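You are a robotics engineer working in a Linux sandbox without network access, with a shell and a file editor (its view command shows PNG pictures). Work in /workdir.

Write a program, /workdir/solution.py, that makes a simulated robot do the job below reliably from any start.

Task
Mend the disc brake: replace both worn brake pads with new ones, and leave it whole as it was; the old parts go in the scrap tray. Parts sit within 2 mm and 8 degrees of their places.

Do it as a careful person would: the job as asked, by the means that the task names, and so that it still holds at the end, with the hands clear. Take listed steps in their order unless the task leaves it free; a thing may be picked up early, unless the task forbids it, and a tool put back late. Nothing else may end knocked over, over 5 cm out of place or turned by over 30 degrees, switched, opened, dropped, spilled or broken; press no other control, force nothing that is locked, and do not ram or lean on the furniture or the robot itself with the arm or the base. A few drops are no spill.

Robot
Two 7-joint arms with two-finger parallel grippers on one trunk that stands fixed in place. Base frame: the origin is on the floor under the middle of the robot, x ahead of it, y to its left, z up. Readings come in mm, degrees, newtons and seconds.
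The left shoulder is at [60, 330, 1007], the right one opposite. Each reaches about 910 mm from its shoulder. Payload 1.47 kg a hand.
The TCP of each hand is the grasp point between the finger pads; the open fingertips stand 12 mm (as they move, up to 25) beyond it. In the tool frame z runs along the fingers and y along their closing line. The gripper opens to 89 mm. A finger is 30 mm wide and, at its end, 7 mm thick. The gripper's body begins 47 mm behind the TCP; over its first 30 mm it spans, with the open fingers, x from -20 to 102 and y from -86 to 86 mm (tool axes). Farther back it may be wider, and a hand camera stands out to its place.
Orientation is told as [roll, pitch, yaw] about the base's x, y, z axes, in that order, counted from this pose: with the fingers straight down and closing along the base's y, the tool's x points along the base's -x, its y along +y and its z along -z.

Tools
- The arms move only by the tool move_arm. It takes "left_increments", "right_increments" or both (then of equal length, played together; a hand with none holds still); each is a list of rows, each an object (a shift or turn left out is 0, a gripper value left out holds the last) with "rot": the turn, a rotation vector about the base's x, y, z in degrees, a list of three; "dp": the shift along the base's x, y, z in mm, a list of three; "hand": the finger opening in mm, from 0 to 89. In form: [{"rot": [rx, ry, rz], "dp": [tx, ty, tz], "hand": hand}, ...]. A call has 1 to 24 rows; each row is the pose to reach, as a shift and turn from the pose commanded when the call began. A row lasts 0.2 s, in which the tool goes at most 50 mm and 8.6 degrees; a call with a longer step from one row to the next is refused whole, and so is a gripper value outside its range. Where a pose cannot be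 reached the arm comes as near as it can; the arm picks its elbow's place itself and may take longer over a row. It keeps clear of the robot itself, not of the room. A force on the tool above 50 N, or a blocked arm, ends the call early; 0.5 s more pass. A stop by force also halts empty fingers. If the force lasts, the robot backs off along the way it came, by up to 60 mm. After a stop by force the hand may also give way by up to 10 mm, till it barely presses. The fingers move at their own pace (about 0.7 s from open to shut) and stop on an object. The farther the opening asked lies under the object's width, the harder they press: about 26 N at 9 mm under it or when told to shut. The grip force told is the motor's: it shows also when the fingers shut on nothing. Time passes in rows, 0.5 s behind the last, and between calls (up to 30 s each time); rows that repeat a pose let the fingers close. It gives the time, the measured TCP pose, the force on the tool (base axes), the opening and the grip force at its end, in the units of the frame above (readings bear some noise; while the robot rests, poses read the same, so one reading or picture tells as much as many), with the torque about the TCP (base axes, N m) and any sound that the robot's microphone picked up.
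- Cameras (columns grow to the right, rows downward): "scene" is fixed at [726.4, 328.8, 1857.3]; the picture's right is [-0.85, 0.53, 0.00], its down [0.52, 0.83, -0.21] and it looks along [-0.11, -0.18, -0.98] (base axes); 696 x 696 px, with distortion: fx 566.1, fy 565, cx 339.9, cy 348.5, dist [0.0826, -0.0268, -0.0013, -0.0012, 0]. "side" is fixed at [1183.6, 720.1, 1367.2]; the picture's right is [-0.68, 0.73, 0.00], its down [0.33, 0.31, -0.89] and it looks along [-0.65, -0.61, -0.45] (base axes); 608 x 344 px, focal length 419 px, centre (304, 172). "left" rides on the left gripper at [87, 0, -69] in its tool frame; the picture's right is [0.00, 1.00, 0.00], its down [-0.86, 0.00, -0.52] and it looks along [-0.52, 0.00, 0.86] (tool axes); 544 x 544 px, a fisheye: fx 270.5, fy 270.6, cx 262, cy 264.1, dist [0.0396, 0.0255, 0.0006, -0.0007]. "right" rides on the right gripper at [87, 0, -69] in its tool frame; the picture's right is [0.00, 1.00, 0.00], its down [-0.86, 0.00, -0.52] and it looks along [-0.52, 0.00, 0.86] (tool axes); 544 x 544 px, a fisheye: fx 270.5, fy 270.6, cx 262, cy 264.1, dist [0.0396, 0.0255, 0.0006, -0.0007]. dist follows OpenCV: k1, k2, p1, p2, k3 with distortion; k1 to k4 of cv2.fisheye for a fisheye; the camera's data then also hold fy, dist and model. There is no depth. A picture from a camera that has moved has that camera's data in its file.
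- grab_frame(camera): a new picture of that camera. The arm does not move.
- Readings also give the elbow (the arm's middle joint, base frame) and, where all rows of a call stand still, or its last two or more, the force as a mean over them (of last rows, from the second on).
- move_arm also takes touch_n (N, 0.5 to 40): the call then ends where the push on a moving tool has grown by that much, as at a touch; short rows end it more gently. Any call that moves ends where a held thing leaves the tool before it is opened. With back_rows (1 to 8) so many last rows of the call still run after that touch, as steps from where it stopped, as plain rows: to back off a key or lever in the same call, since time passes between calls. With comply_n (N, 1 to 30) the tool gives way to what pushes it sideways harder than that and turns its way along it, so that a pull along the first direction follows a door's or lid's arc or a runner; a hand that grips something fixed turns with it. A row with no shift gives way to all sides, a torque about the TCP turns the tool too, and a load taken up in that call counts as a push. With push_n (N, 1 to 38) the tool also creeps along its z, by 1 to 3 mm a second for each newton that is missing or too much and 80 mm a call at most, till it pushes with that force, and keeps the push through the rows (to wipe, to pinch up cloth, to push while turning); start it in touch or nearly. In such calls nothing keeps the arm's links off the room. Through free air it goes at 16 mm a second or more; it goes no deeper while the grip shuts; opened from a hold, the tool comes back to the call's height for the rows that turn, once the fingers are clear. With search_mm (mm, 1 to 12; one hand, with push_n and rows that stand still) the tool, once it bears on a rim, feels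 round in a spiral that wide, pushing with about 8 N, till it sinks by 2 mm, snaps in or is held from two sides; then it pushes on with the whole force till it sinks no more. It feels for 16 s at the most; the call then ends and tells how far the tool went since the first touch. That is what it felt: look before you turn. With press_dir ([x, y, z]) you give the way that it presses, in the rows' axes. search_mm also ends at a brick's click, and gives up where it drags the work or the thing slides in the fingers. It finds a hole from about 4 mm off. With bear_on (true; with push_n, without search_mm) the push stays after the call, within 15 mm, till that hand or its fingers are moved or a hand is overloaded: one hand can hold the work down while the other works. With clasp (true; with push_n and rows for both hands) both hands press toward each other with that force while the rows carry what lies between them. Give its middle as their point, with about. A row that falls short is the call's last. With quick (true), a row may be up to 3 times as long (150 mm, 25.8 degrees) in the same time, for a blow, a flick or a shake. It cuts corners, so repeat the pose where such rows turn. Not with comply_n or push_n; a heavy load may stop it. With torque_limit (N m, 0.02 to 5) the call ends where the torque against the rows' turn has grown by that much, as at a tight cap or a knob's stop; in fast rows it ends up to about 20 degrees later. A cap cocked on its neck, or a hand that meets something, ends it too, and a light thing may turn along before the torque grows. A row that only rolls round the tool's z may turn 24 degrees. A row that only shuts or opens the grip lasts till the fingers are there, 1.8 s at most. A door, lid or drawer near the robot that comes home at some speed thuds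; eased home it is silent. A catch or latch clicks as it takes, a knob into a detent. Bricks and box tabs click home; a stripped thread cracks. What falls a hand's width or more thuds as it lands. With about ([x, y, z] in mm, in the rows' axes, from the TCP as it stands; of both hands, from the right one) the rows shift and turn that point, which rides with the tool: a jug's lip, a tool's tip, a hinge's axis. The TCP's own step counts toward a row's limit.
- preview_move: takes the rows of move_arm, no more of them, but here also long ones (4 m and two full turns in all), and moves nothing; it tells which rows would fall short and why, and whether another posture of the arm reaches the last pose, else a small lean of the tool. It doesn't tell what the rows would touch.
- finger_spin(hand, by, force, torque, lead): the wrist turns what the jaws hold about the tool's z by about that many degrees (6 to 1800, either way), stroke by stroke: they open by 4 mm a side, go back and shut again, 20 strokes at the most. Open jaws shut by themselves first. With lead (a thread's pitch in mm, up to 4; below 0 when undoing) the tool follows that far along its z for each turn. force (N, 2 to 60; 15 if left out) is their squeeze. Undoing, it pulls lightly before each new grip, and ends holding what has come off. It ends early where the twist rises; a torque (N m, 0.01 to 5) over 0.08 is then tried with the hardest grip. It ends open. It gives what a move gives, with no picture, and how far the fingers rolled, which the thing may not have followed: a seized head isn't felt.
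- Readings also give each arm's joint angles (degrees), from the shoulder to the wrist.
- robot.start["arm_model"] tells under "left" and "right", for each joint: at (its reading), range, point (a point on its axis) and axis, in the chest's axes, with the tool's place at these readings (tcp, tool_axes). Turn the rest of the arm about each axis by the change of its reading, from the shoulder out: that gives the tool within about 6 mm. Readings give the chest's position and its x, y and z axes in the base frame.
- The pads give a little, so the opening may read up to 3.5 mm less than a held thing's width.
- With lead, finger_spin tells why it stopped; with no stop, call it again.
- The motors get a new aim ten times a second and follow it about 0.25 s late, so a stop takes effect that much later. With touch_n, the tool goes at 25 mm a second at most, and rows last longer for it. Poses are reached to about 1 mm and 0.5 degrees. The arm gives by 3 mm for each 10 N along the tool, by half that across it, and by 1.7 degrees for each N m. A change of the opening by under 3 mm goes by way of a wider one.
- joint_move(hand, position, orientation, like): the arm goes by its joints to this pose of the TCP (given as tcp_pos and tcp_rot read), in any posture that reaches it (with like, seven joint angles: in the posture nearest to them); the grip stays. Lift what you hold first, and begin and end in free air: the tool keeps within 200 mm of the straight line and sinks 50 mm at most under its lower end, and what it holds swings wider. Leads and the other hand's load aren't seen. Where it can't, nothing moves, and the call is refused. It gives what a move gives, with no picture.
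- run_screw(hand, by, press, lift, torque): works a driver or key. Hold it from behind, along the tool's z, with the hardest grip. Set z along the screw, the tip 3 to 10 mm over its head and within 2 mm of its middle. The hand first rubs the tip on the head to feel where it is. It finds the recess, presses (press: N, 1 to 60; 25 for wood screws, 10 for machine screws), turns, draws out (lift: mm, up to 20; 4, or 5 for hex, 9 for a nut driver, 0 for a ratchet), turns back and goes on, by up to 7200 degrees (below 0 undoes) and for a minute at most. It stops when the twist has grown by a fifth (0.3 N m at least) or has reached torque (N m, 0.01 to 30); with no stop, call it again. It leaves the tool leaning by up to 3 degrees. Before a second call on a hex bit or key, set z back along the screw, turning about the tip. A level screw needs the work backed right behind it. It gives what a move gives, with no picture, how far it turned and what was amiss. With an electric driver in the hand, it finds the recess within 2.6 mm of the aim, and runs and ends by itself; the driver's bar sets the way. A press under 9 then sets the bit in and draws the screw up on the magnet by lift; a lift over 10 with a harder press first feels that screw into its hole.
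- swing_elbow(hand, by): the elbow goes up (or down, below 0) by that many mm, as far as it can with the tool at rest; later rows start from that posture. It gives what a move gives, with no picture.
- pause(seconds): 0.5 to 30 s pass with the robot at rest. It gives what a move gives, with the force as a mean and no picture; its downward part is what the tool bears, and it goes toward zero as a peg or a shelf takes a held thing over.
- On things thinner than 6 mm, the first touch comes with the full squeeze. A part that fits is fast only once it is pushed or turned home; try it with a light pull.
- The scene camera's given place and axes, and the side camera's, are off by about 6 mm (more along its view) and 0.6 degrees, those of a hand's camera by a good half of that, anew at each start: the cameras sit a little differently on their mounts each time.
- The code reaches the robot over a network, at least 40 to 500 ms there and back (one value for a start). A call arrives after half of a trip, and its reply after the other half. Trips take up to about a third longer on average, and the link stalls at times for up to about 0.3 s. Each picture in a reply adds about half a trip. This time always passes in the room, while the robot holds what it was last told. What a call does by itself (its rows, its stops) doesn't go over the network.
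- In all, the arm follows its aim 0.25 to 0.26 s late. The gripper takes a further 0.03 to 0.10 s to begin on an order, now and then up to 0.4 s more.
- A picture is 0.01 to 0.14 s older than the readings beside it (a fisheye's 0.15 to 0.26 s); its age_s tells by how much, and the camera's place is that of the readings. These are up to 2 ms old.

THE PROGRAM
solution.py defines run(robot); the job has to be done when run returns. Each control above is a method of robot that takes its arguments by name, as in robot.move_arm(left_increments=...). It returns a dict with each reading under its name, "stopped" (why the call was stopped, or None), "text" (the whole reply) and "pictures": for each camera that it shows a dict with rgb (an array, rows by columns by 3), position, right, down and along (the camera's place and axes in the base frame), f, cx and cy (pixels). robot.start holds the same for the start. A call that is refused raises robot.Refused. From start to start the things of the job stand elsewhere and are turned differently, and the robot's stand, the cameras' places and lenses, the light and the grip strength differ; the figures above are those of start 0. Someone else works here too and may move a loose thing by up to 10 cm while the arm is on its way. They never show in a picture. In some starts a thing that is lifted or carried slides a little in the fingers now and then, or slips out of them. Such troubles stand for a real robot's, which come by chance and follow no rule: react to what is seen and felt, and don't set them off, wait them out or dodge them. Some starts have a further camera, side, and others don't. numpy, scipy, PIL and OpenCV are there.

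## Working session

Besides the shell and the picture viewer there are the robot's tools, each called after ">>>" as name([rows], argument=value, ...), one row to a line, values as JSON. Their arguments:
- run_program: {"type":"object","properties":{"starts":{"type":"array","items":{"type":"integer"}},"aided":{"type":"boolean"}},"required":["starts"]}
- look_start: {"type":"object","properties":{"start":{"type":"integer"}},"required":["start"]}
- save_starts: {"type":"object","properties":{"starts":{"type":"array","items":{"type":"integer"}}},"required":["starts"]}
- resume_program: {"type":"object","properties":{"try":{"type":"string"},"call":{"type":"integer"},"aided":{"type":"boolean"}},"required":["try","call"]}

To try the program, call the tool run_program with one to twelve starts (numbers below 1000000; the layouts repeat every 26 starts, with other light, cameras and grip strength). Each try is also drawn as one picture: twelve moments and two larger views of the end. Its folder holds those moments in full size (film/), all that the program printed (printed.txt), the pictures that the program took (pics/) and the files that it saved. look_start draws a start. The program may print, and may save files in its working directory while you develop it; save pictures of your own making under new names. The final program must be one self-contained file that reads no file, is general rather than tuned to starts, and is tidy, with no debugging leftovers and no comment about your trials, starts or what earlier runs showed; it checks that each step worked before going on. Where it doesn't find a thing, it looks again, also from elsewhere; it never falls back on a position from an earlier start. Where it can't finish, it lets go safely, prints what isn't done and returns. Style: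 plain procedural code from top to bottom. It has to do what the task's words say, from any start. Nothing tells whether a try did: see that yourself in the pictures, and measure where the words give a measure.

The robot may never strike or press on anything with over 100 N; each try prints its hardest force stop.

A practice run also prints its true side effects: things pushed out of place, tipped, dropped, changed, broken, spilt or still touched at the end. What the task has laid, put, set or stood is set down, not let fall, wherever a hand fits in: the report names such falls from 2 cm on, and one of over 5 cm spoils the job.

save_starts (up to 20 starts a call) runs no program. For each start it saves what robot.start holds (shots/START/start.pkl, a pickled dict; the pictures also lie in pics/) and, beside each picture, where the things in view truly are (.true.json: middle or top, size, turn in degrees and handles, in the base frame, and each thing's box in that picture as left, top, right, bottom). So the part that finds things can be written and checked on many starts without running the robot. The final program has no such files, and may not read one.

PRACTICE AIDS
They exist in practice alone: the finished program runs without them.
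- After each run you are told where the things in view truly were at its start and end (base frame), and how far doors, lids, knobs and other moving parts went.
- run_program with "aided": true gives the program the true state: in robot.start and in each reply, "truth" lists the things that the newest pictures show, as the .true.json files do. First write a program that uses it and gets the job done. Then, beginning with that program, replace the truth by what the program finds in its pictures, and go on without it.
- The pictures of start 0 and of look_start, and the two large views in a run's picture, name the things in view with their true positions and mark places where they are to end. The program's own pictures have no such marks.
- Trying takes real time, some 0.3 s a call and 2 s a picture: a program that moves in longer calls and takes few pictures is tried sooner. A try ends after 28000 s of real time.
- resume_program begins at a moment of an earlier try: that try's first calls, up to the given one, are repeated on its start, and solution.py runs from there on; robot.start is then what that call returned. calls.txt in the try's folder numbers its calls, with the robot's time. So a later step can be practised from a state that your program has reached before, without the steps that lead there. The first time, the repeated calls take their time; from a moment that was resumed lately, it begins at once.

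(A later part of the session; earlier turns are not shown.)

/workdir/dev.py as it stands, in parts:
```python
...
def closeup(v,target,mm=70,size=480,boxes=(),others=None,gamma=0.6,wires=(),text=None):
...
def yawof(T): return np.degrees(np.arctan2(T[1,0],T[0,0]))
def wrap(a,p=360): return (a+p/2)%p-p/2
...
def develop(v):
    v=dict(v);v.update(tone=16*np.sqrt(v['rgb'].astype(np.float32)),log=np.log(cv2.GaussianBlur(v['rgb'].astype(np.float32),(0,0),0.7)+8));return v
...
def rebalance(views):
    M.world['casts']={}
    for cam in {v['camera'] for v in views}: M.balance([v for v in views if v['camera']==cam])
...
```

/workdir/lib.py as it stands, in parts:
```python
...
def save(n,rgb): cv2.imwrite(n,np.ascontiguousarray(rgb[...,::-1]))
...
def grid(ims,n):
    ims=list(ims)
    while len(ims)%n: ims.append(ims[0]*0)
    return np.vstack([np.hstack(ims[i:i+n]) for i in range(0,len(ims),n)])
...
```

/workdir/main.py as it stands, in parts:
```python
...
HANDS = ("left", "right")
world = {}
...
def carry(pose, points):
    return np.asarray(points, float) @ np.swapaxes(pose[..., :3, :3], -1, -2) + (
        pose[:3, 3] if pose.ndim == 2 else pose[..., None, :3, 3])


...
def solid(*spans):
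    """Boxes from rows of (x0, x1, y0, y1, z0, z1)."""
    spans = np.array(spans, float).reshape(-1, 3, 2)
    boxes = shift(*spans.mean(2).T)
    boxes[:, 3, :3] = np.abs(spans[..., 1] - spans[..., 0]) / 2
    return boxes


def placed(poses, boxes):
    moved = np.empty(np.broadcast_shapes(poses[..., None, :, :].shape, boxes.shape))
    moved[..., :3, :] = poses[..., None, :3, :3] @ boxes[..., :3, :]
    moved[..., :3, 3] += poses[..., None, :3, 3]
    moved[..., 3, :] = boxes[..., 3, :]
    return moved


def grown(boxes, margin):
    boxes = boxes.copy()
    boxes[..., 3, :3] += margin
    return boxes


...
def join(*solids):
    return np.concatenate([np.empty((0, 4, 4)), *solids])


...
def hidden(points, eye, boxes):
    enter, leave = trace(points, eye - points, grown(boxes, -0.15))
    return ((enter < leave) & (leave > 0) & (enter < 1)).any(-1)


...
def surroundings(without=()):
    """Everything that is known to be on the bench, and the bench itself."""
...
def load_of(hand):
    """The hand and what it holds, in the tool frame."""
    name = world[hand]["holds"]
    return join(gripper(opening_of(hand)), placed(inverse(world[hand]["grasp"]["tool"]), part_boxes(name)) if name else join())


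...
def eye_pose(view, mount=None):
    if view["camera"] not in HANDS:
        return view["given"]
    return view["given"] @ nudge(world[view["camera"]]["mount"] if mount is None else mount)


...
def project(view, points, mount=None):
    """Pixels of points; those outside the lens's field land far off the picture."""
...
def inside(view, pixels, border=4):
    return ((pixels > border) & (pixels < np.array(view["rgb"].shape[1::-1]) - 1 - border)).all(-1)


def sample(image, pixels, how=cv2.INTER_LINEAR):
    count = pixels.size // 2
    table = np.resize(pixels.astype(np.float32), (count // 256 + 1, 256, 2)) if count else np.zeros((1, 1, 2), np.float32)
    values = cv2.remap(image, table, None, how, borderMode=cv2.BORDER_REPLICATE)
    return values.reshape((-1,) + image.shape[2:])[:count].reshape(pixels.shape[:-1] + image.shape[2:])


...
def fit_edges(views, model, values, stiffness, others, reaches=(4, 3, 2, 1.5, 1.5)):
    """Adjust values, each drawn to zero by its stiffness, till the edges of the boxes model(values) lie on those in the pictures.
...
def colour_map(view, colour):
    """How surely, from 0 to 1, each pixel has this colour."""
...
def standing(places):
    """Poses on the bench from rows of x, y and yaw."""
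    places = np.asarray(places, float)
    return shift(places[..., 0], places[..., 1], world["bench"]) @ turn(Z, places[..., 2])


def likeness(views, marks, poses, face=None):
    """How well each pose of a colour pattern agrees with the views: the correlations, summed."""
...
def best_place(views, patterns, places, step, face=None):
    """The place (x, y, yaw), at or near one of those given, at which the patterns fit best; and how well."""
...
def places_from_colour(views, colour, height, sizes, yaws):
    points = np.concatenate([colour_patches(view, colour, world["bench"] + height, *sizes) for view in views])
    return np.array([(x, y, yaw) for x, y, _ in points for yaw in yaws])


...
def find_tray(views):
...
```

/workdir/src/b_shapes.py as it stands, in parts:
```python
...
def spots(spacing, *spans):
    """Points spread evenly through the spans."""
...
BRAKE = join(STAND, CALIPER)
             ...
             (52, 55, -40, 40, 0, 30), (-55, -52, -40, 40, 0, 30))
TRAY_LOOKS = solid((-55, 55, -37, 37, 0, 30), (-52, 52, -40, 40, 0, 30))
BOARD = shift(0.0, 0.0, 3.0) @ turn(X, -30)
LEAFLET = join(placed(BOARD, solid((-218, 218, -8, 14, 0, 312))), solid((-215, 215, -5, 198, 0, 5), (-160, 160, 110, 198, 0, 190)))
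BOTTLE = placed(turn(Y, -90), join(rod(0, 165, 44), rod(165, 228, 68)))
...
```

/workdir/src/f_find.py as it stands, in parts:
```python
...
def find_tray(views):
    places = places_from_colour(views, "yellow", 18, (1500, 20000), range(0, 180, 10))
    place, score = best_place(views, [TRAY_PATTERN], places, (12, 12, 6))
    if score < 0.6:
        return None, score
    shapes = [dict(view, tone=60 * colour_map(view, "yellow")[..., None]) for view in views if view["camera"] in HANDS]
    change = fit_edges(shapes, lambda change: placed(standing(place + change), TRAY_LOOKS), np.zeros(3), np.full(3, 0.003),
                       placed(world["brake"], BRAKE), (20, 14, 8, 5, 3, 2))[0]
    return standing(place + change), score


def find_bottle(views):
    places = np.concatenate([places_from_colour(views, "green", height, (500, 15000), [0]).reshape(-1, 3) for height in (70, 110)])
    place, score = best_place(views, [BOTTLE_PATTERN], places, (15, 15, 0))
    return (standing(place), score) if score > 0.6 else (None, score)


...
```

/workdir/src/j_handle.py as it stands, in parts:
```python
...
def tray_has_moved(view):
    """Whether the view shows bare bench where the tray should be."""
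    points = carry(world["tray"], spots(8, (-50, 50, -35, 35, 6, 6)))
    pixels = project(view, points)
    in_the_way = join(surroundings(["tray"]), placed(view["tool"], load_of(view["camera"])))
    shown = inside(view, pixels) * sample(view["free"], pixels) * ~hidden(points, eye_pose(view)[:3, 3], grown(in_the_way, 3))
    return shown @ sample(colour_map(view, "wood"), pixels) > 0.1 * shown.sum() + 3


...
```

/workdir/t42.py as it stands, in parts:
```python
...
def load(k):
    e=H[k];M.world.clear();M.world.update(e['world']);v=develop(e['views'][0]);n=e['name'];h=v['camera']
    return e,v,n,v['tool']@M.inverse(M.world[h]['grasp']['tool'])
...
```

```bash
cd /workdir; sed -n 80,120p dev.py; cat > t69.py <<'E'
from dev import *
import sys
run=sys.argv[1]
L=pickle.load(open(f'runs/{run}/log.pkl','rb'))
def dv(v): v.update(tone=16*np.sqrt(v['rgb'].astype(np.float32)),log=np.log(cv2.GaussianBlur(v['rgb'].astype(np.float32),(0,0),0.7)+8)); return v
M.world.update(L['world'])
W=M.world
print('tray',W['tray'][:3,3],yawof(W['tray']))
S=[dv(v) for v in L['survey']]
ims=[]
for v in S:
    ims.append(closeup(v,W['tray'][:3,3]+[0,0,15],200,320,boxes=[M.placed(W['tray'],M.TRAY_LOOKS)],text='survey'))
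for i,e in enumerate(L['log']):
    if e['kind']=='hold' and 'worn' in e['name'] and len(ims)<16:
        v=dv(e['views'][0]);ims.append(closeup(v,W['tray'][:3,3]+[0,0,15],200,320,boxes=[M.placed(W['tray'],M.TRAY_LOOKS)],text='%d t%.0f'%(i,e['world']['readings']['t'])))
save('v/a.png',grid(ims,4))
E
OMP_NUM_THREADS=1 python3 t69.py 032_start161
```

```text
    for n in M.WORN_PADS: W['parts'].pop(n)
    for n in ('pin','spacer'): W['parts'][n]=M.fixture_seats(n,'rack')[0]['pose']

def develop(v):
    v=dict(v);v.update(tone=16*np.sqrt(v['rgb'].astype(np.float32)),log=np.log(cv2.GaussianBlur(v['rgb'].astype(np.float32),(0,0),0.7)+8));return v
def entry(run,i):
    L=pickle.load(open(glob.glob(f'/workdir/runs/{run}/log.pkl')[0],'rb'));e=L['log'][i]
    M.world.clear();M.world.update(e['world']);M.world['survey']=[develop(v) for v in L['survey']]
    e['views']=[develop(v) for v in e['views']];return e

def rebalance(views):
    M.world['casts']={}
    for cam in {v['camera'] for v in views}: M.balance([v for v in views if v['camera']==cam])
M.world.setdefault('casts',{})
class _W(dict):
    def __missing__(s,k):
        if k=='casts': s[k]={};return s[k]
        if k=='margin': return 10.
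        raise KeyError(k)
M.world=_W(M.world)
tray [725.22  50.69 820.01] 32.892421431631725
```

View /workdir/v/a.png

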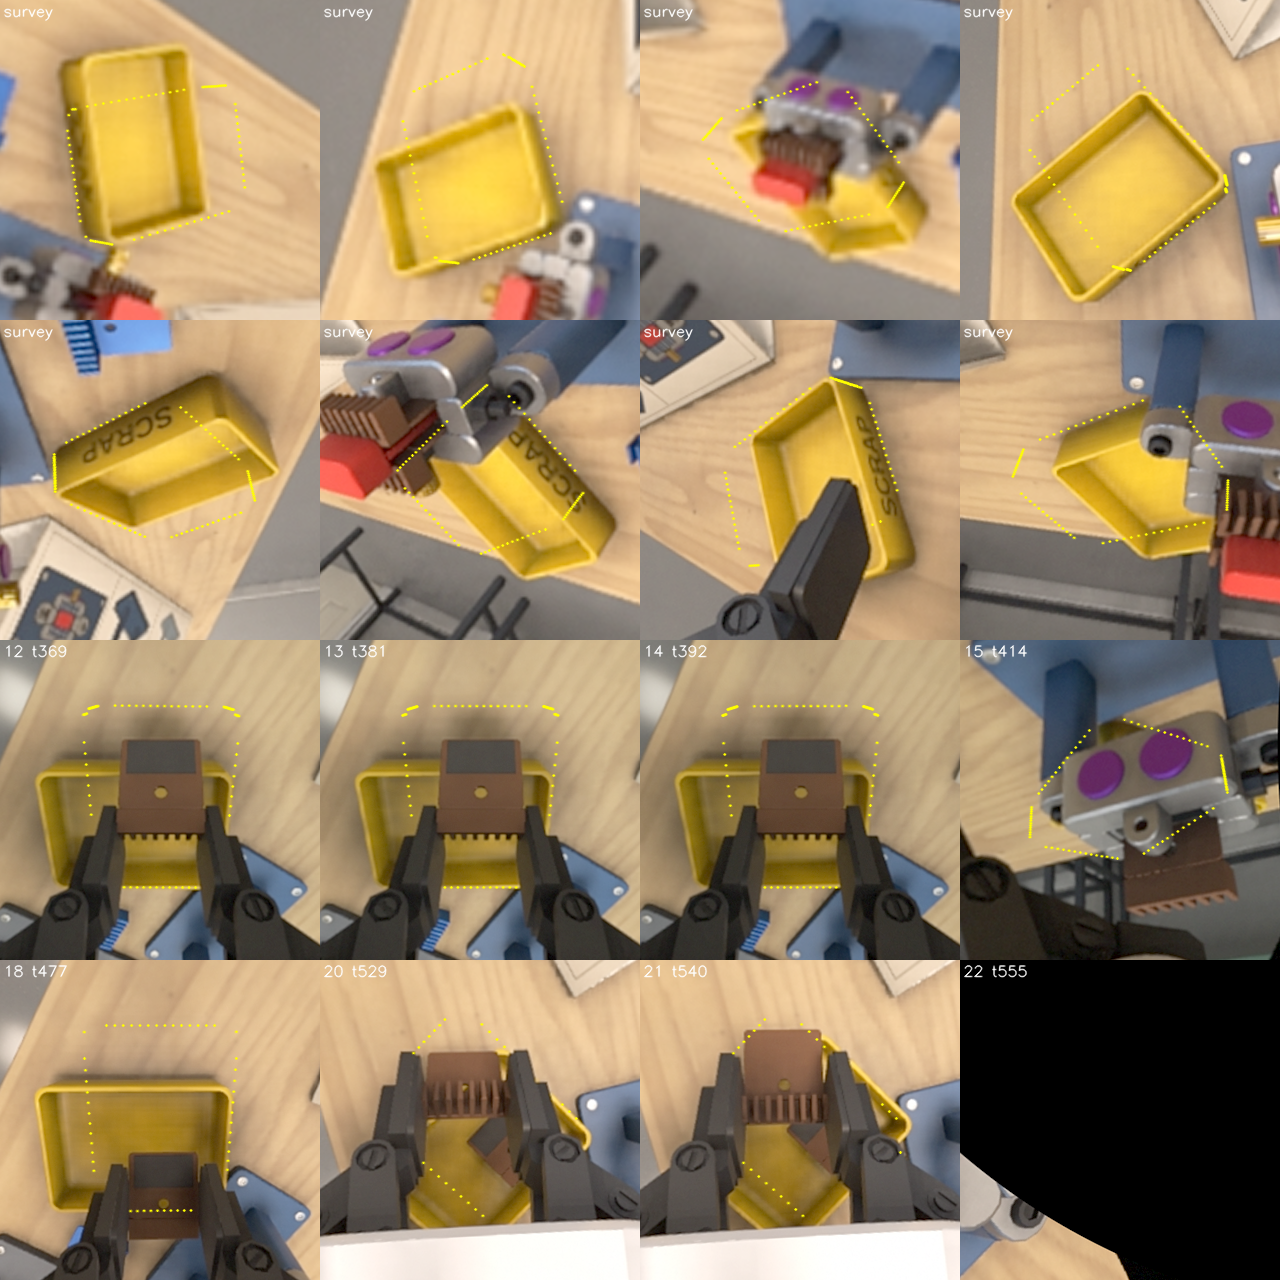

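```bash
cd /workdir; cat > t70.py <<'E'
from dev import *
import sys
run=sys.argv[1]
L=pickle.load(open(f'runs/{run}/log.pkl','rb'))
M.world.update(L['world'])
W=M.world
S=[develop(v) for v in L['survey']]
print(W['casts'])
places = M.places_from_colour(S, "yellow", 18, (1500, 20000), range(0, 180, 10))
print(np.unique(places[:,:2].round(),axis=0))
place,score=M.best_place(S,[M.TRAY_PATTERN],places,(12,12,6));print(place,score)
for p in (place,[703,54,-57],[725,50.7,32.9]):
    print(p,M.likeness(S,M.TRAY_PATTERN,M.standing([p])),[float(M.likeness([v],M.TRAY_PATTERN,M.standing([p]))[0].round(2)) for v in S])
print(M.find_tray(S)[0][:3,3])
ims=[]
for v in S[:4]+[develop(L['log'][i]['views'][0]) for i in (12,18)]:
    v2=dict(v);v2['rgb']=np.uint8(np.stack([M.colour_map(v,'yellow')*255,M.colour_map(v,'wood')*255,v['free']*80],-1))
    ims.append(closeup(v2,W['tray'][:3,3]+[0,0,15],260,320,boxes=[M.placed(W['tray'],M.TRAY_LOOKS)],gamma=1))
save('v/a.png',grid(ims,3))
E
OMP_NUM_THREADS=1 python3 t70.py 032_start161
```

```text
{'right': array([ 0.08,  0.  , -0.08], dtype=float32), 'scene': array([-0.  ,  0.  , -0.02], dtype=float32), 'left': array([ 0.02,  0.  , -0.07], dtype=float32)}
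[[ 492. -194.]
 [ 572. -378.]
 [ 664. -475.]
 [ 682.   79.]
 [ 692.   54.]
 [ 693.   60.]
 [ 700.   41.]
 [ 700.   52.]
 [ 703.   53.]
 [ 704.   53.]
 [ 719.   51.]]
[718.62  48.75  33.1 ] 0.8473247124872417
[718.62  48.75  33.1 ] [0.85] [0.55, 0.58, 0.0, 0.54, 0.2, 0.11, 0.3, 0.36]
[703, 54, -57] [0.72] [0.39, 0.57, 0.02, 0.36, 0.39, 0.17, 0.27, 0.13]
[725, 50.7, 32.9] [0.78] [0.51, 0.52, 0.0, 0.49, 0.1, 0.12, 0.27, 0.38]
[725.21  50.7  820.01]
```

View /workdir/v/a.png

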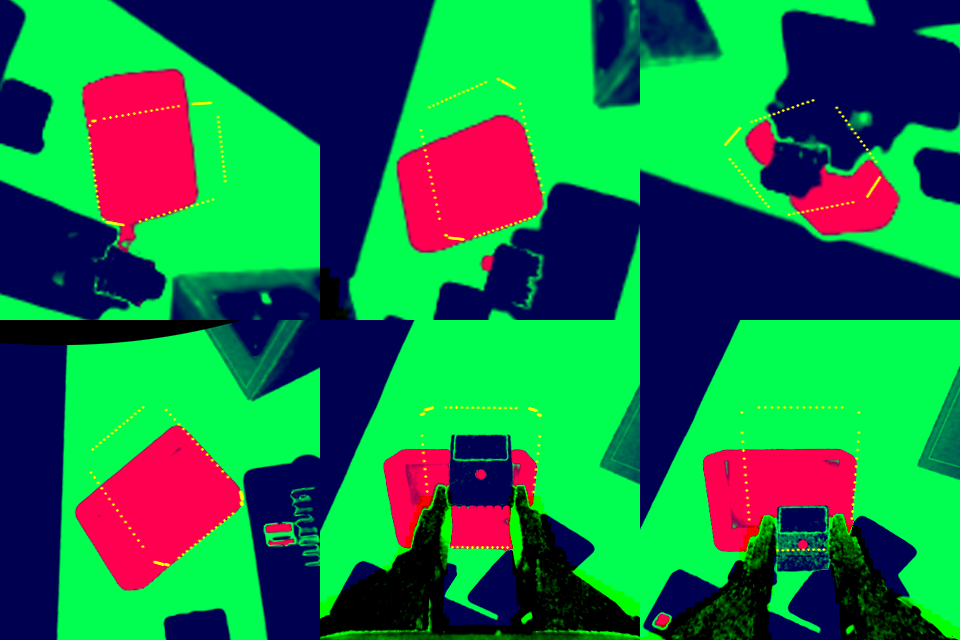

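```bash
cd /workdir; cat > t71.py <<'E'
from dev import *
import sys,time
for f in sorted(glob.glob('runs/03[012]_start*/log.pkl')+glob.glob('runs/02[89]_start*/log.pkl'))[int(sys.argv[1])::2]:
    run=f.split('/')[1];s=int(run.split('start')[1])
    L=pickle.load(open(f,'rb'))
    M.world.clear();M.world.update(L['world']);W=M.world
    S=[develop(v) for v in L['survey']]
    if not S: continue
    rebalance(S)
    out=run
    for views in (S,S[:3]):
        places = M.places_from_colour(views, "yellow", 18, (1500, 20000), range(0, 180, 10))
        place,score=M.best_place(views,[M.TRAY_PATTERN],places,(12,12,6))
        shapes = [dict(view, tone=60 * M.colour_map(view, "yellow")[..., None]) for view in views]
        t0=time.process_time();R=[]
        for yaw in (0,90):
            p=place+[0,0,yaw]
            c,q=M.fit_edges(shapes, lambda change: M.placed(M.standing(p + change), M.TRAY_LOOKS), np.zeros(3), np.full(3, 0.003),M.placed(W["brake"], M.BRAKE), (20, 14, 8, 5, 3, 2))
            R.append((p+c,q))
        out+=' | s%.2f '%score+' '.join('%s q%.2f'%(np.r_[p[:2],p[2]%180].round(),q) for p,q in R)+' cpu%.1f'%(time.process_time()-t0)
    print(out,flush=True)
E
export OMP_NUM_THREADS=1; (python3 t71.py 0 > out/tr0.txt &  python3 t71.py 1 > out/tr1.txt; wait); sort out/tr0.txt out/tr1.txt
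```

```text
028_start109 | s0.90 [705.  56. 123.] q0.45 [682.  59.  32.] q0.23 cpu0.2 | s0.74 [703.  55. 123.] q0.72 [708.  76.  34.] q0.28 cpu0.1
028_start115 | s0.98 [679.   9. 100.] q0.46 [691.  27.  11.] q0.25 cpu0.1 | s0.70 [678.   9.  98.] q0.52 [690.  23.   5.] q0.25 cpu0.1
028_start116 | s1.14 [511.  -6. 171.] q0.38 [503.  10.  80.] q0.17 cpu0.1 | s1.06 [512.  -6. 172.] q0.39 [503.   9.  80.] q0.25 cpu0.1
028_start117 | s0.95 [384.  96.  91.] q0.54 [383.  97.  26.] q0.19 cpu0.1 | s0.87 [385.  96.  90.] q0.74 [382.  97.  26.] q0.22 cpu0.1
028_start118 | s1.05 [484.  96.  91.] q0.52 [483.  97.  23.] q0.20 cpu0.1 | s0.95 [484.  95.  91.] q0.77 [499.  81.   2.] q0.41 cpu0.1
028_start119 | s1.03 [334. 147.  90.] q0.48 [331. 149.  26.] q0.25 cpu0.1 | s0.90 [334. 146.  90.] q0.52 [332. 149.  25.] q0.31 cpu0.1
028_start120 | s1.10 [285.  96.  91.] q0.44 [270.  82. 179.] q0.20 cpu0.1 | s0.95 [286.  96.  90.] q0.57 [271.  82. 179.] q0.26 cpu0.1
028_start121 | s1.08 [384.  97.  91.] q0.52 [383.  98.  24.] q0.18 cpu0.1 | s0.80 [384.  97.  90.] q0.85 [369. 110.   1.] q0.41 cpu0.1
028_start123 | s1.08 [797.  15.   1.] q0.44 [809.  30.  90.] q0.30 cpu0.2 | s0.79 [795.  14.   1.] q0.57 [810.  31.  88.] q0.35 cpu0.1
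028_start124 | s1.03 [335. 146.  91.] q0.40 [319. 159.   1.] q0.24 cpu0.1 | s0.96 [336. 145.  89.] q0.51 [351. 132.   0.] q0.33 cpu0.1
028_start125 | s1.01 [674.  66.  20.] q0.36 [682.  85. 111.] q0.17 cpu0.2 | s0.74 [674.  65.  20.] q0.43 [682.  83. 111.] q0.25 cpu0.1
028_start128 | s1.09 [530.  52.  84.] q0.60 [517.  68. 174.] q0.29 cpu0.1 | s0.96 [531.  52.  84.] q0.67 [544.  37. 176.] q0.34 cpu0.1
029_start104 | s1.13 [427.  23.  36.] q0.46 [428.  43. 127.] q0.12 cpu0.2 | s1.03 [427.  23.  37.] q0.74 [430.  43. 127.] q0.28 cpu0.1
029_start105 | s1.03 [284. 197.  90.] q0.52 [282. 199.  24.] q0.22 cpu0.1 | s0.90 [285. 196.  90.] q0.54 [300. 182. 179.] q0.32 cpu0.1
029_start106 | s1.08 [797.  16.   1.] q0.54 [810.  31.  90.] q0.33 cpu0.2 | s0.77 [796.  16.   1.] q0.72 [811.  32.  90.] q0.43 cpu0.1
029_start107 | s0.97 [677. -46.  97.] q0.43 [694. -59.   7.] q0.29 cpu0.1 | s0.91 [677. -46.  98.] q0.52 [676. -50. 159.] q0.15 cpu0.1
029_start108 | s1.01 [ 435. -392.  136.] q0.49 [ 433. -391.   20.] q0.10 cpu0.2 | s0.84 [ 435. -393.  135.] q0.51 [ 437. -392.   26.] q0.21 cpu0.1
029_start110 | s1.00 [434. 147.  91.] q0.57 [432. 149.  25.] q0.19 cpu0.1 | s0.92 [434. 147.  91.] q0.61 [418. 160. 180.] q0.28 cpu0.1
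029_start111 | s0.99 [435. 147.  91.] q0.67 [434. 149.  24.] q0.21 cpu0.1 | s0.93 [435. 147.  90.] q0.71 [419. 161.   0.] q0.30 cpu0.1
029_start112 | s0.98 [ 636. -144.   86.] q0.40 [ 620. -156.  176.] q0.30 cpu0.1 | s0.90 [ 636. -144.   87.] q0.58 [ 621. -156.  178.] q0.32 cpu0.1
029_start113 | s1.08 [535. 147.  91.] q0.57 [535. 146.  27.] q0.13 cpu0.2 | s1.00 [535. 146.  90.] q0.73 [550. 132.   2.] q0.30 cpu0.1
029_start114 | s1.01 [553.  80.  45.] q0.48 [551. 100. 135.] q0.24 cpu0.1 | s0.87 [551.  79.  45.] q0.64 [533.  80. 133.] q0.20 cpu0.1
029_start122 | s1.12 [484. 197.  91.] q0.52 [500. 182.   2.] q0.28 cpu0.1 | s0.96 [484. 195.  91.] q0.69 [485. 202.  37.] q0.10 cpu0.1
029_start126 | s0.94 [ 564. -401.  178.] q0.48 [ 549. -415.   89.] q0.27 cpu0.1 | s0.78 [ 563. -401.  179.] q0.61 [ 563. -400.  117.] q0.11 cpu0.1
030_start127 | s0.96 [692. -29. 175.] q0.39 [704. -45.  85.] q0.28 cpu0.2 | s0.89 [693. -29. 175.] q0.49 [708. -15.  87.] q0.42 cpu0.1
030_start129 | s1.08 [534. 147.  91.] q0.62 [533. 148.  23.] q0.16 cpu0.2 | s0.98 [535. 146.  90.] q0.72 [549. 132.   1.] q0.43 cpu0.1
030_start130 | s1.09 [427.  24.  36.] q0.40 [429.  45. 125.] q0.18 cpu0.2 | s0.99 [427.  24.  35.] q0.57 [430.  44. 126.] q0.31 cpu0.1
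030_start131 | s1.00 [285. 197.  90.] q0.54 [283. 199.  24.] q0.21 cpu0.2 | s0.89 [285. 196.  90.] q0.52 [282. 199.  25.] q0.27 cpu0.1
030_start132 | s1.08 [797.  15.   1.] q0.40 [809.  30.  90.] q0.32 cpu0.1 | s0.79 [794.  14.   1.] q0.60 [808.  30.  90.] q0.40 cpu0.1
030_start133 | s0.95 [676. -47.  97.] q0.46 [692. -58.  10.] q0.25 cpu0.1 | s0.87 [676. -47.  98.] q0.62 [690. -33.   5.] q0.19 cpu0.1
030_start134 | s1.00 [ 434. -392.  135.] q0.31 [ 456. -390.   47.] q0.23 cpu0.2 | s0.88 [ 436. -392.  133.] q0.34 [ 436. -386.   15.] q0.11 cpu0.1
030_start135 | s0.88 [704.  55. 124.] q0.45 [681.  58.  32.] q0.19 cpu0.2 | s0.75 [703.  55. 123.] q0.64 [708.  75.  34.] q0.33 cpu0.1
030_start136 | s1.02 [435. 146.  91.] q0.66 [433. 148.  24.] q0.20 cpu0.1 | s0.95 [435. 146.  91.] q0.70 [419. 159.   1.] q0.31 cpu0.1
030_start137 | s1.01 [434. 146.  91.] q0.62 [432. 148.  26.] q0.18 cpu0.2 | s0.95 [434. 145.  90.] q0.77 [420. 158.   1.] q0.34 cpu0.1
030_start138 | s0.99 [ 636. -143.   85.] q0.32 [ 620. -156.  176.] q0.29 cpu0.1 | s0.90 [ 636. -144.   87.] q0.59 [ 620. -158.  176.] q0.30 cpu0.1
030_start144 | s1.02 [484.  97.  91.] q0.54 [483.  98.  23.] q0.19 cpu0.2 | s0.92 [484.  96.  91.] q0.68 [469. 109.   1.] q0.33 cpu0.1
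031_start139 | s1.12 [534. 147.  91.] q0.57 [536. 145.  25.] q0.15 cpu0.2 | s1.02 [535. 147.  90.] q0.72 [520. 159.   1.] q0.31 cpu0.1
031_start140 | s0.93 [552.  80.  46.] q0.45 [550. 100. 135.] q0.22 cpu0.2 | s0.75 [552.  80.  46.] q0.49 [553.  59. 138.] q0.31 cpu0.1
031_start141 | s0.96 [679.  11. 100.] q0.41 [691.  28.  11.] q0.24 cpu0.2 | s0.70 [678.  11.  98.] q0.59 [690.  26.   5.] q0.29 cpu0.1
031_start142 | s1.18 [512.  -7. 171.] q0.39 [502.  10.  81.] q0.26 cpu0.2 | s1.11 [513.  -7. 173.] q0.50 [528.   5.  85.] q0.27 cpu0.1
031_start143 | s0.94 [384.  96.  92.] q0.57 [369. 108.   2.] q0.26 cpu0.1 | s0.84 [384.  95.  91.] q0.84 [369. 109.   1.] q0.38 cpu0.1
031_start145 | s1.11 [334. 147.  91.] q0.43 [318. 158.   1.] q0.23 cpu0.2 | s1.00 [334. 145.  91.] q0.55 [332. 147.  27.] q0.27 cpu0.1
031_start146 | s1.07 [285.  96.  91.] q0.47 [269.  82. 179.] q0.22 cpu0.2 | s0.94 [285.  95.  91.] q0.57 [270.  82. 179.] q0.30 cpu0.1
031_start147 | s0.97 [384.  97.  91.] q0.64 [369.  83. 179.] q0.28 cpu0.2 | s0.86 [383.  97.  90.] q0.90 [382.  95. 153.] q0.08 cpu0.1
031_start148 | s1.09 [484. 196.  90.] q0.44 [499. 182.   1.] q0.25 cpu0.2 | s0.91 [484. 195.  91.] q0.60 [473. 214.  25.] q0.09 cpu0.1
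031_start149 | s1.07 [797.  16.   1.] q0.41 [810.  32.  90.] q0.31 cpu0.2 | s0.76 [795.  16.   1.] q0.59 [809.  32.  90.] q0.42 cpu0.1
031_start150 | s0.96 [334. 146.  91.] q0.41 [332. 148.  25.] q0.20 cpu0.2 | s0.86 [335. 145.  89.] q0.53 [349. 130. 179.] q0.32 cpu0.1
031_start151 | s1.01 [675.  67.  21.] q0.38 [682.  85. 112.] q0.21 cpu0.2 | s0.75 [675.  66.  20.] q0.48 [682.  84. 110.] q0.32 cpu0.1
032_start152 | s1.06 [ 564. -401.  179.] q0.46 [ 577. -387.   89.] q0.27 cpu0.1 | s0.83 [ 563. -402.    1.] q0.57 [ 577. -387.   92.] q0.30 cpu0.1
032_start153 | s0.98 [692. -29. 175.] q0.35 [707. -15.  87.] q0.24 cpu0.1 | s0.90 [693. -30. 177.] q0.53 [708. -16.  87.] q0.41 cpu0.1
032_start154 | s1.08 [530.  52.  84.] q0.58 [516.  68. 174.] q0.28 cpu0.1 | s0.96 [529.  52.  84.] q0.67 [529.  54.  21.] q0.17 cpu0.1
032_start155 | s1.14 [534. 147.  91.] q0.61 [535. 146.  27.] q0.12 cpu0.1 | s1.02 [534. 146.  90.] q0.75 [549. 159. 179.] q0.34 cpu0.1
032_start156 | s1.12 [427.  24.  36.] q0.48 [429.  46. 125.] q0.23 cpu0.2 | s1.01 [427.  23.  36.] q0.68 [430.  43. 127.] q0.28 cpu0.1
032_start157 | s0.96 [285. 196.  91.] q0.47 [282. 198.  25.] q0.23 cpu0.2 | s0.88 [286. 195.  89.] q0.56 [283. 198.  25.] q0.30 cpu0.1
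032_start158 | s1.10 [797.  15.   1.] q0.47 [810.  31.  90.] q0.34 cpu0.1 | s0.76 [795.  15.   1.] q0.66 [810.  31.  90.] q0.44 cpu0.1
032_start159 | s0.94 [675. -47.  97.] q0.42 [689. -34.   4.] q0.16 cpu0.1 | s0.89 [676. -46.  98.] q0.63 [675. -50. 160.] q0.16 cpu0.1
032_start160 | s0.98 [ 434. -392.  136.] q0.37 [ 434. -413.   46.] q0.15 cpu0.2 | s0.85 [ 435. -392.  134.] q0.45 [ 435. -389.   19.] q0.13 cpu0.1
032_start161 | s0.85 [725.  51.  33.] q0.26 [704.  55. 123.] q0.46 cpu0.1 | s0.76 [703.  55. 123.] q0.67 [708.  76.  34.] q0.29 cpu0.1
032_start162 | s0.99 [434. 146.  91.] q0.49 [432. 149.  26.] q0.17 cpu0.1 | s0.90 [434. 146.  92.] q0.50 [432. 147.  26.] q0.18 cpu0.1
032_start163 | s0.99 [434. 146.  91.] q0.62 [432. 148.  26.] q0.19 cpu0.1 | s0.92 [434. 146.  90.] q0.82 [449. 132.   1.] q0.42 cpu0.1
```

```bash
cd /workdir; python3 - <<'E'
import re
p='src/f_find.py';s=open(p).read()
old=s[s.index('    shapes = [dict(view, tone=60'):s.index('def find_bottle')]
new='''    shapes = [dict(view, tone=60 * colour_map(view, "yellow")[..., None]) for view in views if view["camera"] in HANDS]
    fits = []
    for start in (place, place + [0, 0, 90]):
        change = fit_edges(shapes, lambda change: placed(standing(start + change), TRAY_LOOKS), np.zeros(3), np.full(3, 0.003),
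                           placed(world["brake"], BRAKE), (20, 14, 8, 5, 3, 2))[0]
        fits.append(standing(start + change))
    return max(fits, key=lambda pose: sum(sample(view["tone"], project(view, carry(pose, IN_TRAY))).sum() for view in shapes)), score


'''
s=s.replace(old,new);open(p,'w').write(s)
p='src/b_shapes.py';s=open(p).read()
s=s.replace('''TRAY_LOOKS = solid((-55, 55, -37, 37, 0, 30), (-52, 52, -40, 40, 0, 30))
''','''TRAY_LOOKS = solid((-55, 55, -37, 37, 0, 30), (-52, 52, -40, 40, 0, 30))
IN_TRAY = spots(8, (-52, 52, -37, 37, 4, 4), (-52, 52, -37, 37, 28, 28))
''');open(p,'w').write(s)
p='src/j_handle.py';s=open(p).read()
s=s.replace('carry(world["tray"], spots(8, (-50, 50, -35, 35, 6, 6)))','carry(world["tray"], IN_TRAY)');open(p,'w').write(s)
E
./mk.sh
cat > t72.py <<'E'
from dev import *
import sys,time
def moved(view,P):
    W=M.world
    points = M.carry(W["tray"], P)
    pixels = M.project(view, points)
    in_the_way = M.join(M.surroundings(["tray"]), M.placed(view["tool"], M.load_of(view["camera"])))
    shown = M.inside(view, pixels) * M.sample(view["free"], pixels) * ~M.hidden(points, M.eye_pose(view)[:3, 3], M.grown(in_the_way, 3))
    return shown @ M.sample(M.colour_map(view, "wood"), pixels), shown.sum()
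for f in sorted(glob.glob('runs/03[012]_start*/log.pkl')+glob.glob('runs/02[89]_start*/log.pkl'))[int(sys.argv[1])::2]:
    run=f.split('/')[1];s=int(run.split('start')[1])
    L=pickle.load(open(f,'rb'))
    M.world.clear();M.world.update(L['world']);W=M.world
    S=[develop(v) for v in L['survey']]
    if not S: continue
    rebalance(S);casts=dict(W['casts'])
    T=M.find_tray(S)[0];T0=L['log'][0]['world']['tray']
    out='%s d%.1f a%.0f '%(run,np.linalg.norm(T[:3,3]-T0[:3,3]),wrap(yawof(T)-yawof(T0),180))
    R=[]
    for i,e in enumerate(L['log']):
        if e['kind']=='shows' or (e['kind']=='hold' and 'worn' not in e['name']): continue
        M.world.clear();M.world.update(e['world'])
        if not M.world['casts']: M.world['casts']=casts
        for v in e['views']:
            v=develop(v)
            a,n=moved(v,M.IN_TRAY);b,m=moved(v,M.spots(8, (-50, 50, -35, 35, 6, 6)))
            R.append(((a-3)/(n+1e-3) if n>5 else 0,a,n,b,m,i,e['kind']))
    R.sort(reverse=True)
    print(out,' | '.join('%.2f %.0f/%d (%.0f/%d) %d %s'%r for r in R[:3]),flush=True)
E
export OMP_NUM_THREADS=1; (python3 t72.py 0 > out/tr0.txt &  python3 t72.py 1 > out/tr1.txt; wait); sort out/tr0.txt out/tr1.txt
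```

```text
028_start109 d0.5 a-0  0.00 0/0 (0/0) 66 locate | 0.00 0/0 (0/0) 66 locate | 0.00 0/0 (0/0) 66 locate
028_start115 d0.2 a0  0.00 0/0 (0/0) 33 out | 0.00 0/0 (0/0) 24 locate | 0.00 0/0 (0/0) 24 locate
028_start116 d0.6 a-1  0.00 0/0 (0/0) 33 out | 0.00 0/0 (0/0) 24 locate | 0.00 0/0 (0/0) 24 locate
028_start117 d0.0 a-0  0.00 0/0 (0/0) 50 out | 0.00 0/0 (0/0) 41 locate | 0.00 0/0 (0/0) 41 locate
028_start118 d0.4 a0  0.00 0/0 (0/0) 33 out | 0.00 0/0 (0/0) 24 locate | 0.00 0/0 (0/0) 24 locate
028_start119 d0.2 a0  0.00 0/0 (0/0) 33 out | 0.00 0/0 (0/0) 24 locate | 0.00 0/0 (0/0) 24 locate
028_start120 d0.3 a0  0.00 0/0 (0/0) 36 out | 0.00 0/0 (0/0) 30 locate | 0.00 0/0 (0/0) 30 locate
028_start121 d0.3 a-0  0.00 0/0 (0/0) 40 out | 0.00 0/0 (0/0) 31 locate | 0.00 0/0 (0/0) 31 locate
028_start123 d0.2 a1  0.00 0/0 (0/0) 32 out | 0.00 0/0 (0/0) 23 locate | 0.00 0/0 (0/0) 23 locate
028_start124 d0.1 a0  0.00 0/0 (0/0) 33 out | 0.00 0/0 (0/0) 24 locate | 0.00 0/0 (0/0) 24 locate
028_start125 d0.3 a0  0.00 0/0 (0/0) 36 out | 0.00 0/0 (0/0) 27 locate | 0.00 0/0 (0/0) 27 locate
028_start128 d0.2 a0  0.00 0/0 (0/0) 53 locate | 0.00 0/0 (0/0) 53 locate | 0.00 0/0 (0/0) 53 locate
029_start104 d0.2 a0  0.00 0/0 (0/0) 30 locate | 0.00 0/0 (0/0) 30 locate | 0.00 0/0 (0/0) 30 locate
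029_start105 d0.2 a-0  0.00 0/0 (0/0) 35 locate | 0.00 0/0 (0/0) 35 locate | 0.00 0/0 (0/0) 35 locate
029_start106 d0.0 a0  0.00 0/0 (0/0) 45 locate | 0.00 0/0 (0/0) 45 locate | 0.00 0/0 (0/0) 45 locate
029_start107 d0.0 a0  0.00 0/0 (0/0) 35 locate | 0.00 0/0 (0/0) 35 locate | 0.00 0/0 (0/0) 35 locate
029_start108 d0.0 a0  0.00 0/0 (0/0) 22 locate | 0.00 0/0 (0/0) 22 locate | 0.00 0/0 (0/0) 22 locate
029_start110 d0.0 a-0  0.00 0/0 (0/0) 36 locate | 0.00 0/0 (0/0) 36 locate | 0.00 0/0 (0/0) 36 locate
029_start111 d0.1 a-0  0.00 0/0 (0/0) 33 locate | 0.00 0/0 (0/0) 33 locate | 0.00 0/0 (0/0) 33 locate
029_start112 d0.7 a-0  0.00 0/0 (0/0) 23 locate | 0.00 0/0 (0/0) 23 locate | 0.00 0/0 (0/0) 23 locate
029_start113 d0.5 a1  0.00 0/0 (0/0) 18 locate | 0.00 0/0 (0/0) 18 locate | 0.00 0/0 (0/0) 18 locate
029_start114 d0.2 a0  0.00 0/0 (0/0) 33 locate | 0.00 0/0 (0/0) 33 locate | 0.00 0/0 (0/0) 33 locate
029_start122 d0.1 a0  0.00 0/0 (0/0) 28 locate | 0.00 0/0 (0/0) 28 locate | 0.00 0/0 (0/0) 28 locate
029_start126 d0.3 a-0  0.00 0/0 (0/0) 24 locate | 0.00 0/0 (0/0) 24 locate | 0.00 0/0 (0/0) 24 locate
030_start127 d0.1 a0  0.00 0/0 (0/0) 18 locate | 0.00 0/0 (0/0) 18 locate | 0.00 0/0 (0/0) 18 locate
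030_start129 d0.0 a-0  0.00 0/0 (0/0) 18 locate | 0.00 0/0 (0/0) 18 locate | 0.00 0/0 (0/0) 18 locate
030_start130 d0.1 a-0  0.00 0/0 (0/0) 28 locate | 0.00 0/0 (0/0) 28 locate | 0.00 0/0 (0/0) 28 locate
030_start131 d0.2 a0  0.00 0/0 (0/0) 196 locate | 0.00 0/0 (0/0) 196 locate | 0.00 0/0 (0/0) 196 locate
030_start132 d0.5 a1  0.00 0/0 (0/0) 23 locate | 0.00 0/0 (0/0) 23 locate | 0.00 0/0 (0/0) 23 locate
030_start133 d0.5 a-0  0.00 0/0 (0/0) 25 locate | 0.00 0/0 (0/0) 25 locate | 0.00 0/0 (0/0) 25 locate
030_start134 d0.4 a0  0.00 0/0 (0/0) 25 locate | 0.00 0/0 (0/0) 25 locate | 0.00 0/0 (0/0) 25 locate
030_start135 d0.2 a0  0.00 0/0 (0/0) 44 locate | 0.00 0/0 (0/0) 44 locate | 0.00 0/0 (0/0) 44 locate
030_start136 d0.1 a0  0.00 0/0 (0/0) 26 locate | 0.00 0/0 (0/0) 26 locate | 0.00 0/0 (0/0) 26 locate
030_start137 d0.2 a0  0.00 0/0 (0/0) 23 locate | 0.00 0/0 (0/0) 23 locate | 0.00 0/0 (0/0) 23 locate
030_start138 d0.1 a-0  0.00 0/0 (0/0) 33 locate | 0.00 0/0 (0/0) 33 locate | 0.00 0/0 (0/0) 33 locate
030_start144 d0.3 a-0  0.00 0/0 (0/0) 25 locate | 0.00 0/0 (0/0) 25 locate | 0.00 0/0 (0/0) 25 locate
031_start139 d0.1 a-0  0.00 0/0 (0/0) 29 locate | 0.00 0/0 (0/0) 29 locate | 0.00 0/0 (0/0) 29 locate
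031_start140 d0.0 a0  0.00 0/0 (0/0) 21 locate | 0.00 0/0 (0/0) 21 locate | 0.00 0/0 (0/0) 21 locate
031_start141 d0.0 a0  0.00 0/0 (0/0) 22 locate | 0.00 0/0 (0/0) 22 locate | 0.00 0/0 (0/0) 22 locate
031_start142 d0.1 a-0  0.00 0/0 (0/0) 24 locate | 0.00 0/0 (0/0) 24 locate | 0.00 0/0 (0/0) 24 locate
031_start143 d0.0 a-0  0.00 0/0 (0/0) 25 locate | 0.00 0/0 (0/0) 25 locate | 0.00 0/0 (0/0) 25 locate
031_start145 d0.0 a0  0.00 0/0 (0/0) 24 locate | 0.00 0/0 (0/0) 24 locate | 0.00 0/0 (0/0) 24 locate
031_start146 d0.0 a0  0.00 0/0 (0/0) 26 locate | 0.00 0/0 (0/0) 26 locate | 0.00 0/0 (0/0) 26 locate
031_start147 d0.0 a-0  0.00 0/0 (0/0) 26 locate | 0.00 0/0 (0/0) 26 locate | 0.00 0/0 (0/0) 26 locate
031_start148 d0.0 a0  0.00 0/0 (0/0) 29 locate | 0.00 0/0 (0/0) 29 locate | 0.00 0/0 (0/0) 29 locate
031_start149 d0.0 a0  0.00 0/0 (0/0) 39 locate | 0.00 0/0 (0/0) 39 locate | 0.00 0/0 (0/0) 39 locate
031_start150 d0.0 a0  0.00 0/0 (0/0) 24 locate | 0.00 0/0 (0/0) 24 locate | 0.00 0/0 (0/0) 24 locate
031_start151 d0.0 a0  0.00 0/0 (0/0) 27 locate | 0.00 0/0 (0/0) 27 locate | 0.00 0/0 (0/0) 27 locate
032_start152 d0.0 a0  0.00 0/0 (0/0) 25 locate | 0.00 0/0 (0/0) 25 locate | 0.00 0/0 (0/0) 25 locate
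032_start153 d0.1 a0  0.00 0/0 (0/0) 34 locate | 0.00 0/0 (0/0) 34 locate | 0.00 0/0 (0/0) 34 locate
032_start154 d0.0 a-0  0.00 0/0 (0/0) 24 locate | 0.00 0/0 (0/0) 24 locate | 0.00 0/0 (0/0) 24 locate
032_start155 d0.0 a-0  0.00 0/0 (0/0) 36 locate | 0.00 0/0 (0/0) 36 locate | 0.00 0/0 (0/0) 36 locate
032_start156 d0.0 a0  0.00 0/0 (0/0) 43 locate | 0.00 0/0 (0/0) 43 locate | 0.00 0/0 (0/0) 43 locate
032_start157 d0.0 a0  0.00 0/0 (0/0) 24 locate | 0.00 0/0 (0/0) 24 locate | 0.00 0/0 (0/0) 24 locate
032_start158 d0.0 a0  0.00 0/0 (0/0) 23 locate | 0.00 0/0 (0/0) 23 locate | 0.00 0/0 (0/0) 23 locate
032_start159 d0.1 a0  0.00 0/0 (0/0) 34 locate | 0.00 0/0 (0/0) 34 locate | 0.00 0/0 (0/0) 34 locate
032_start160 d0.0 a0  0.00 0/0 (0/0) 21 locate | 0.00 0/0 (0/0) 21 locate | 0.00 0/0 (0/0) 21 locate
032_start161 d22.0 a-90  0.00 0/0 (0/0) 37 locate | 0.00 0/0 (0/0) 37 locate | 0.00 0/0 (0/0) 37 locate
032_start162 d0.0 a-0  0.00 0/0 (0/0) 30 locate | 0.00 0/0 (0/0) 30 locate | 0.00 0/0 (0/0) 30 locate
032_start163 d0.0 a-0  0.00 0/0 (0/0) 21 locate | 0.00 0/0 (0/0) 21 locate | 0.00 0/0 (0/0) 21 locate
```

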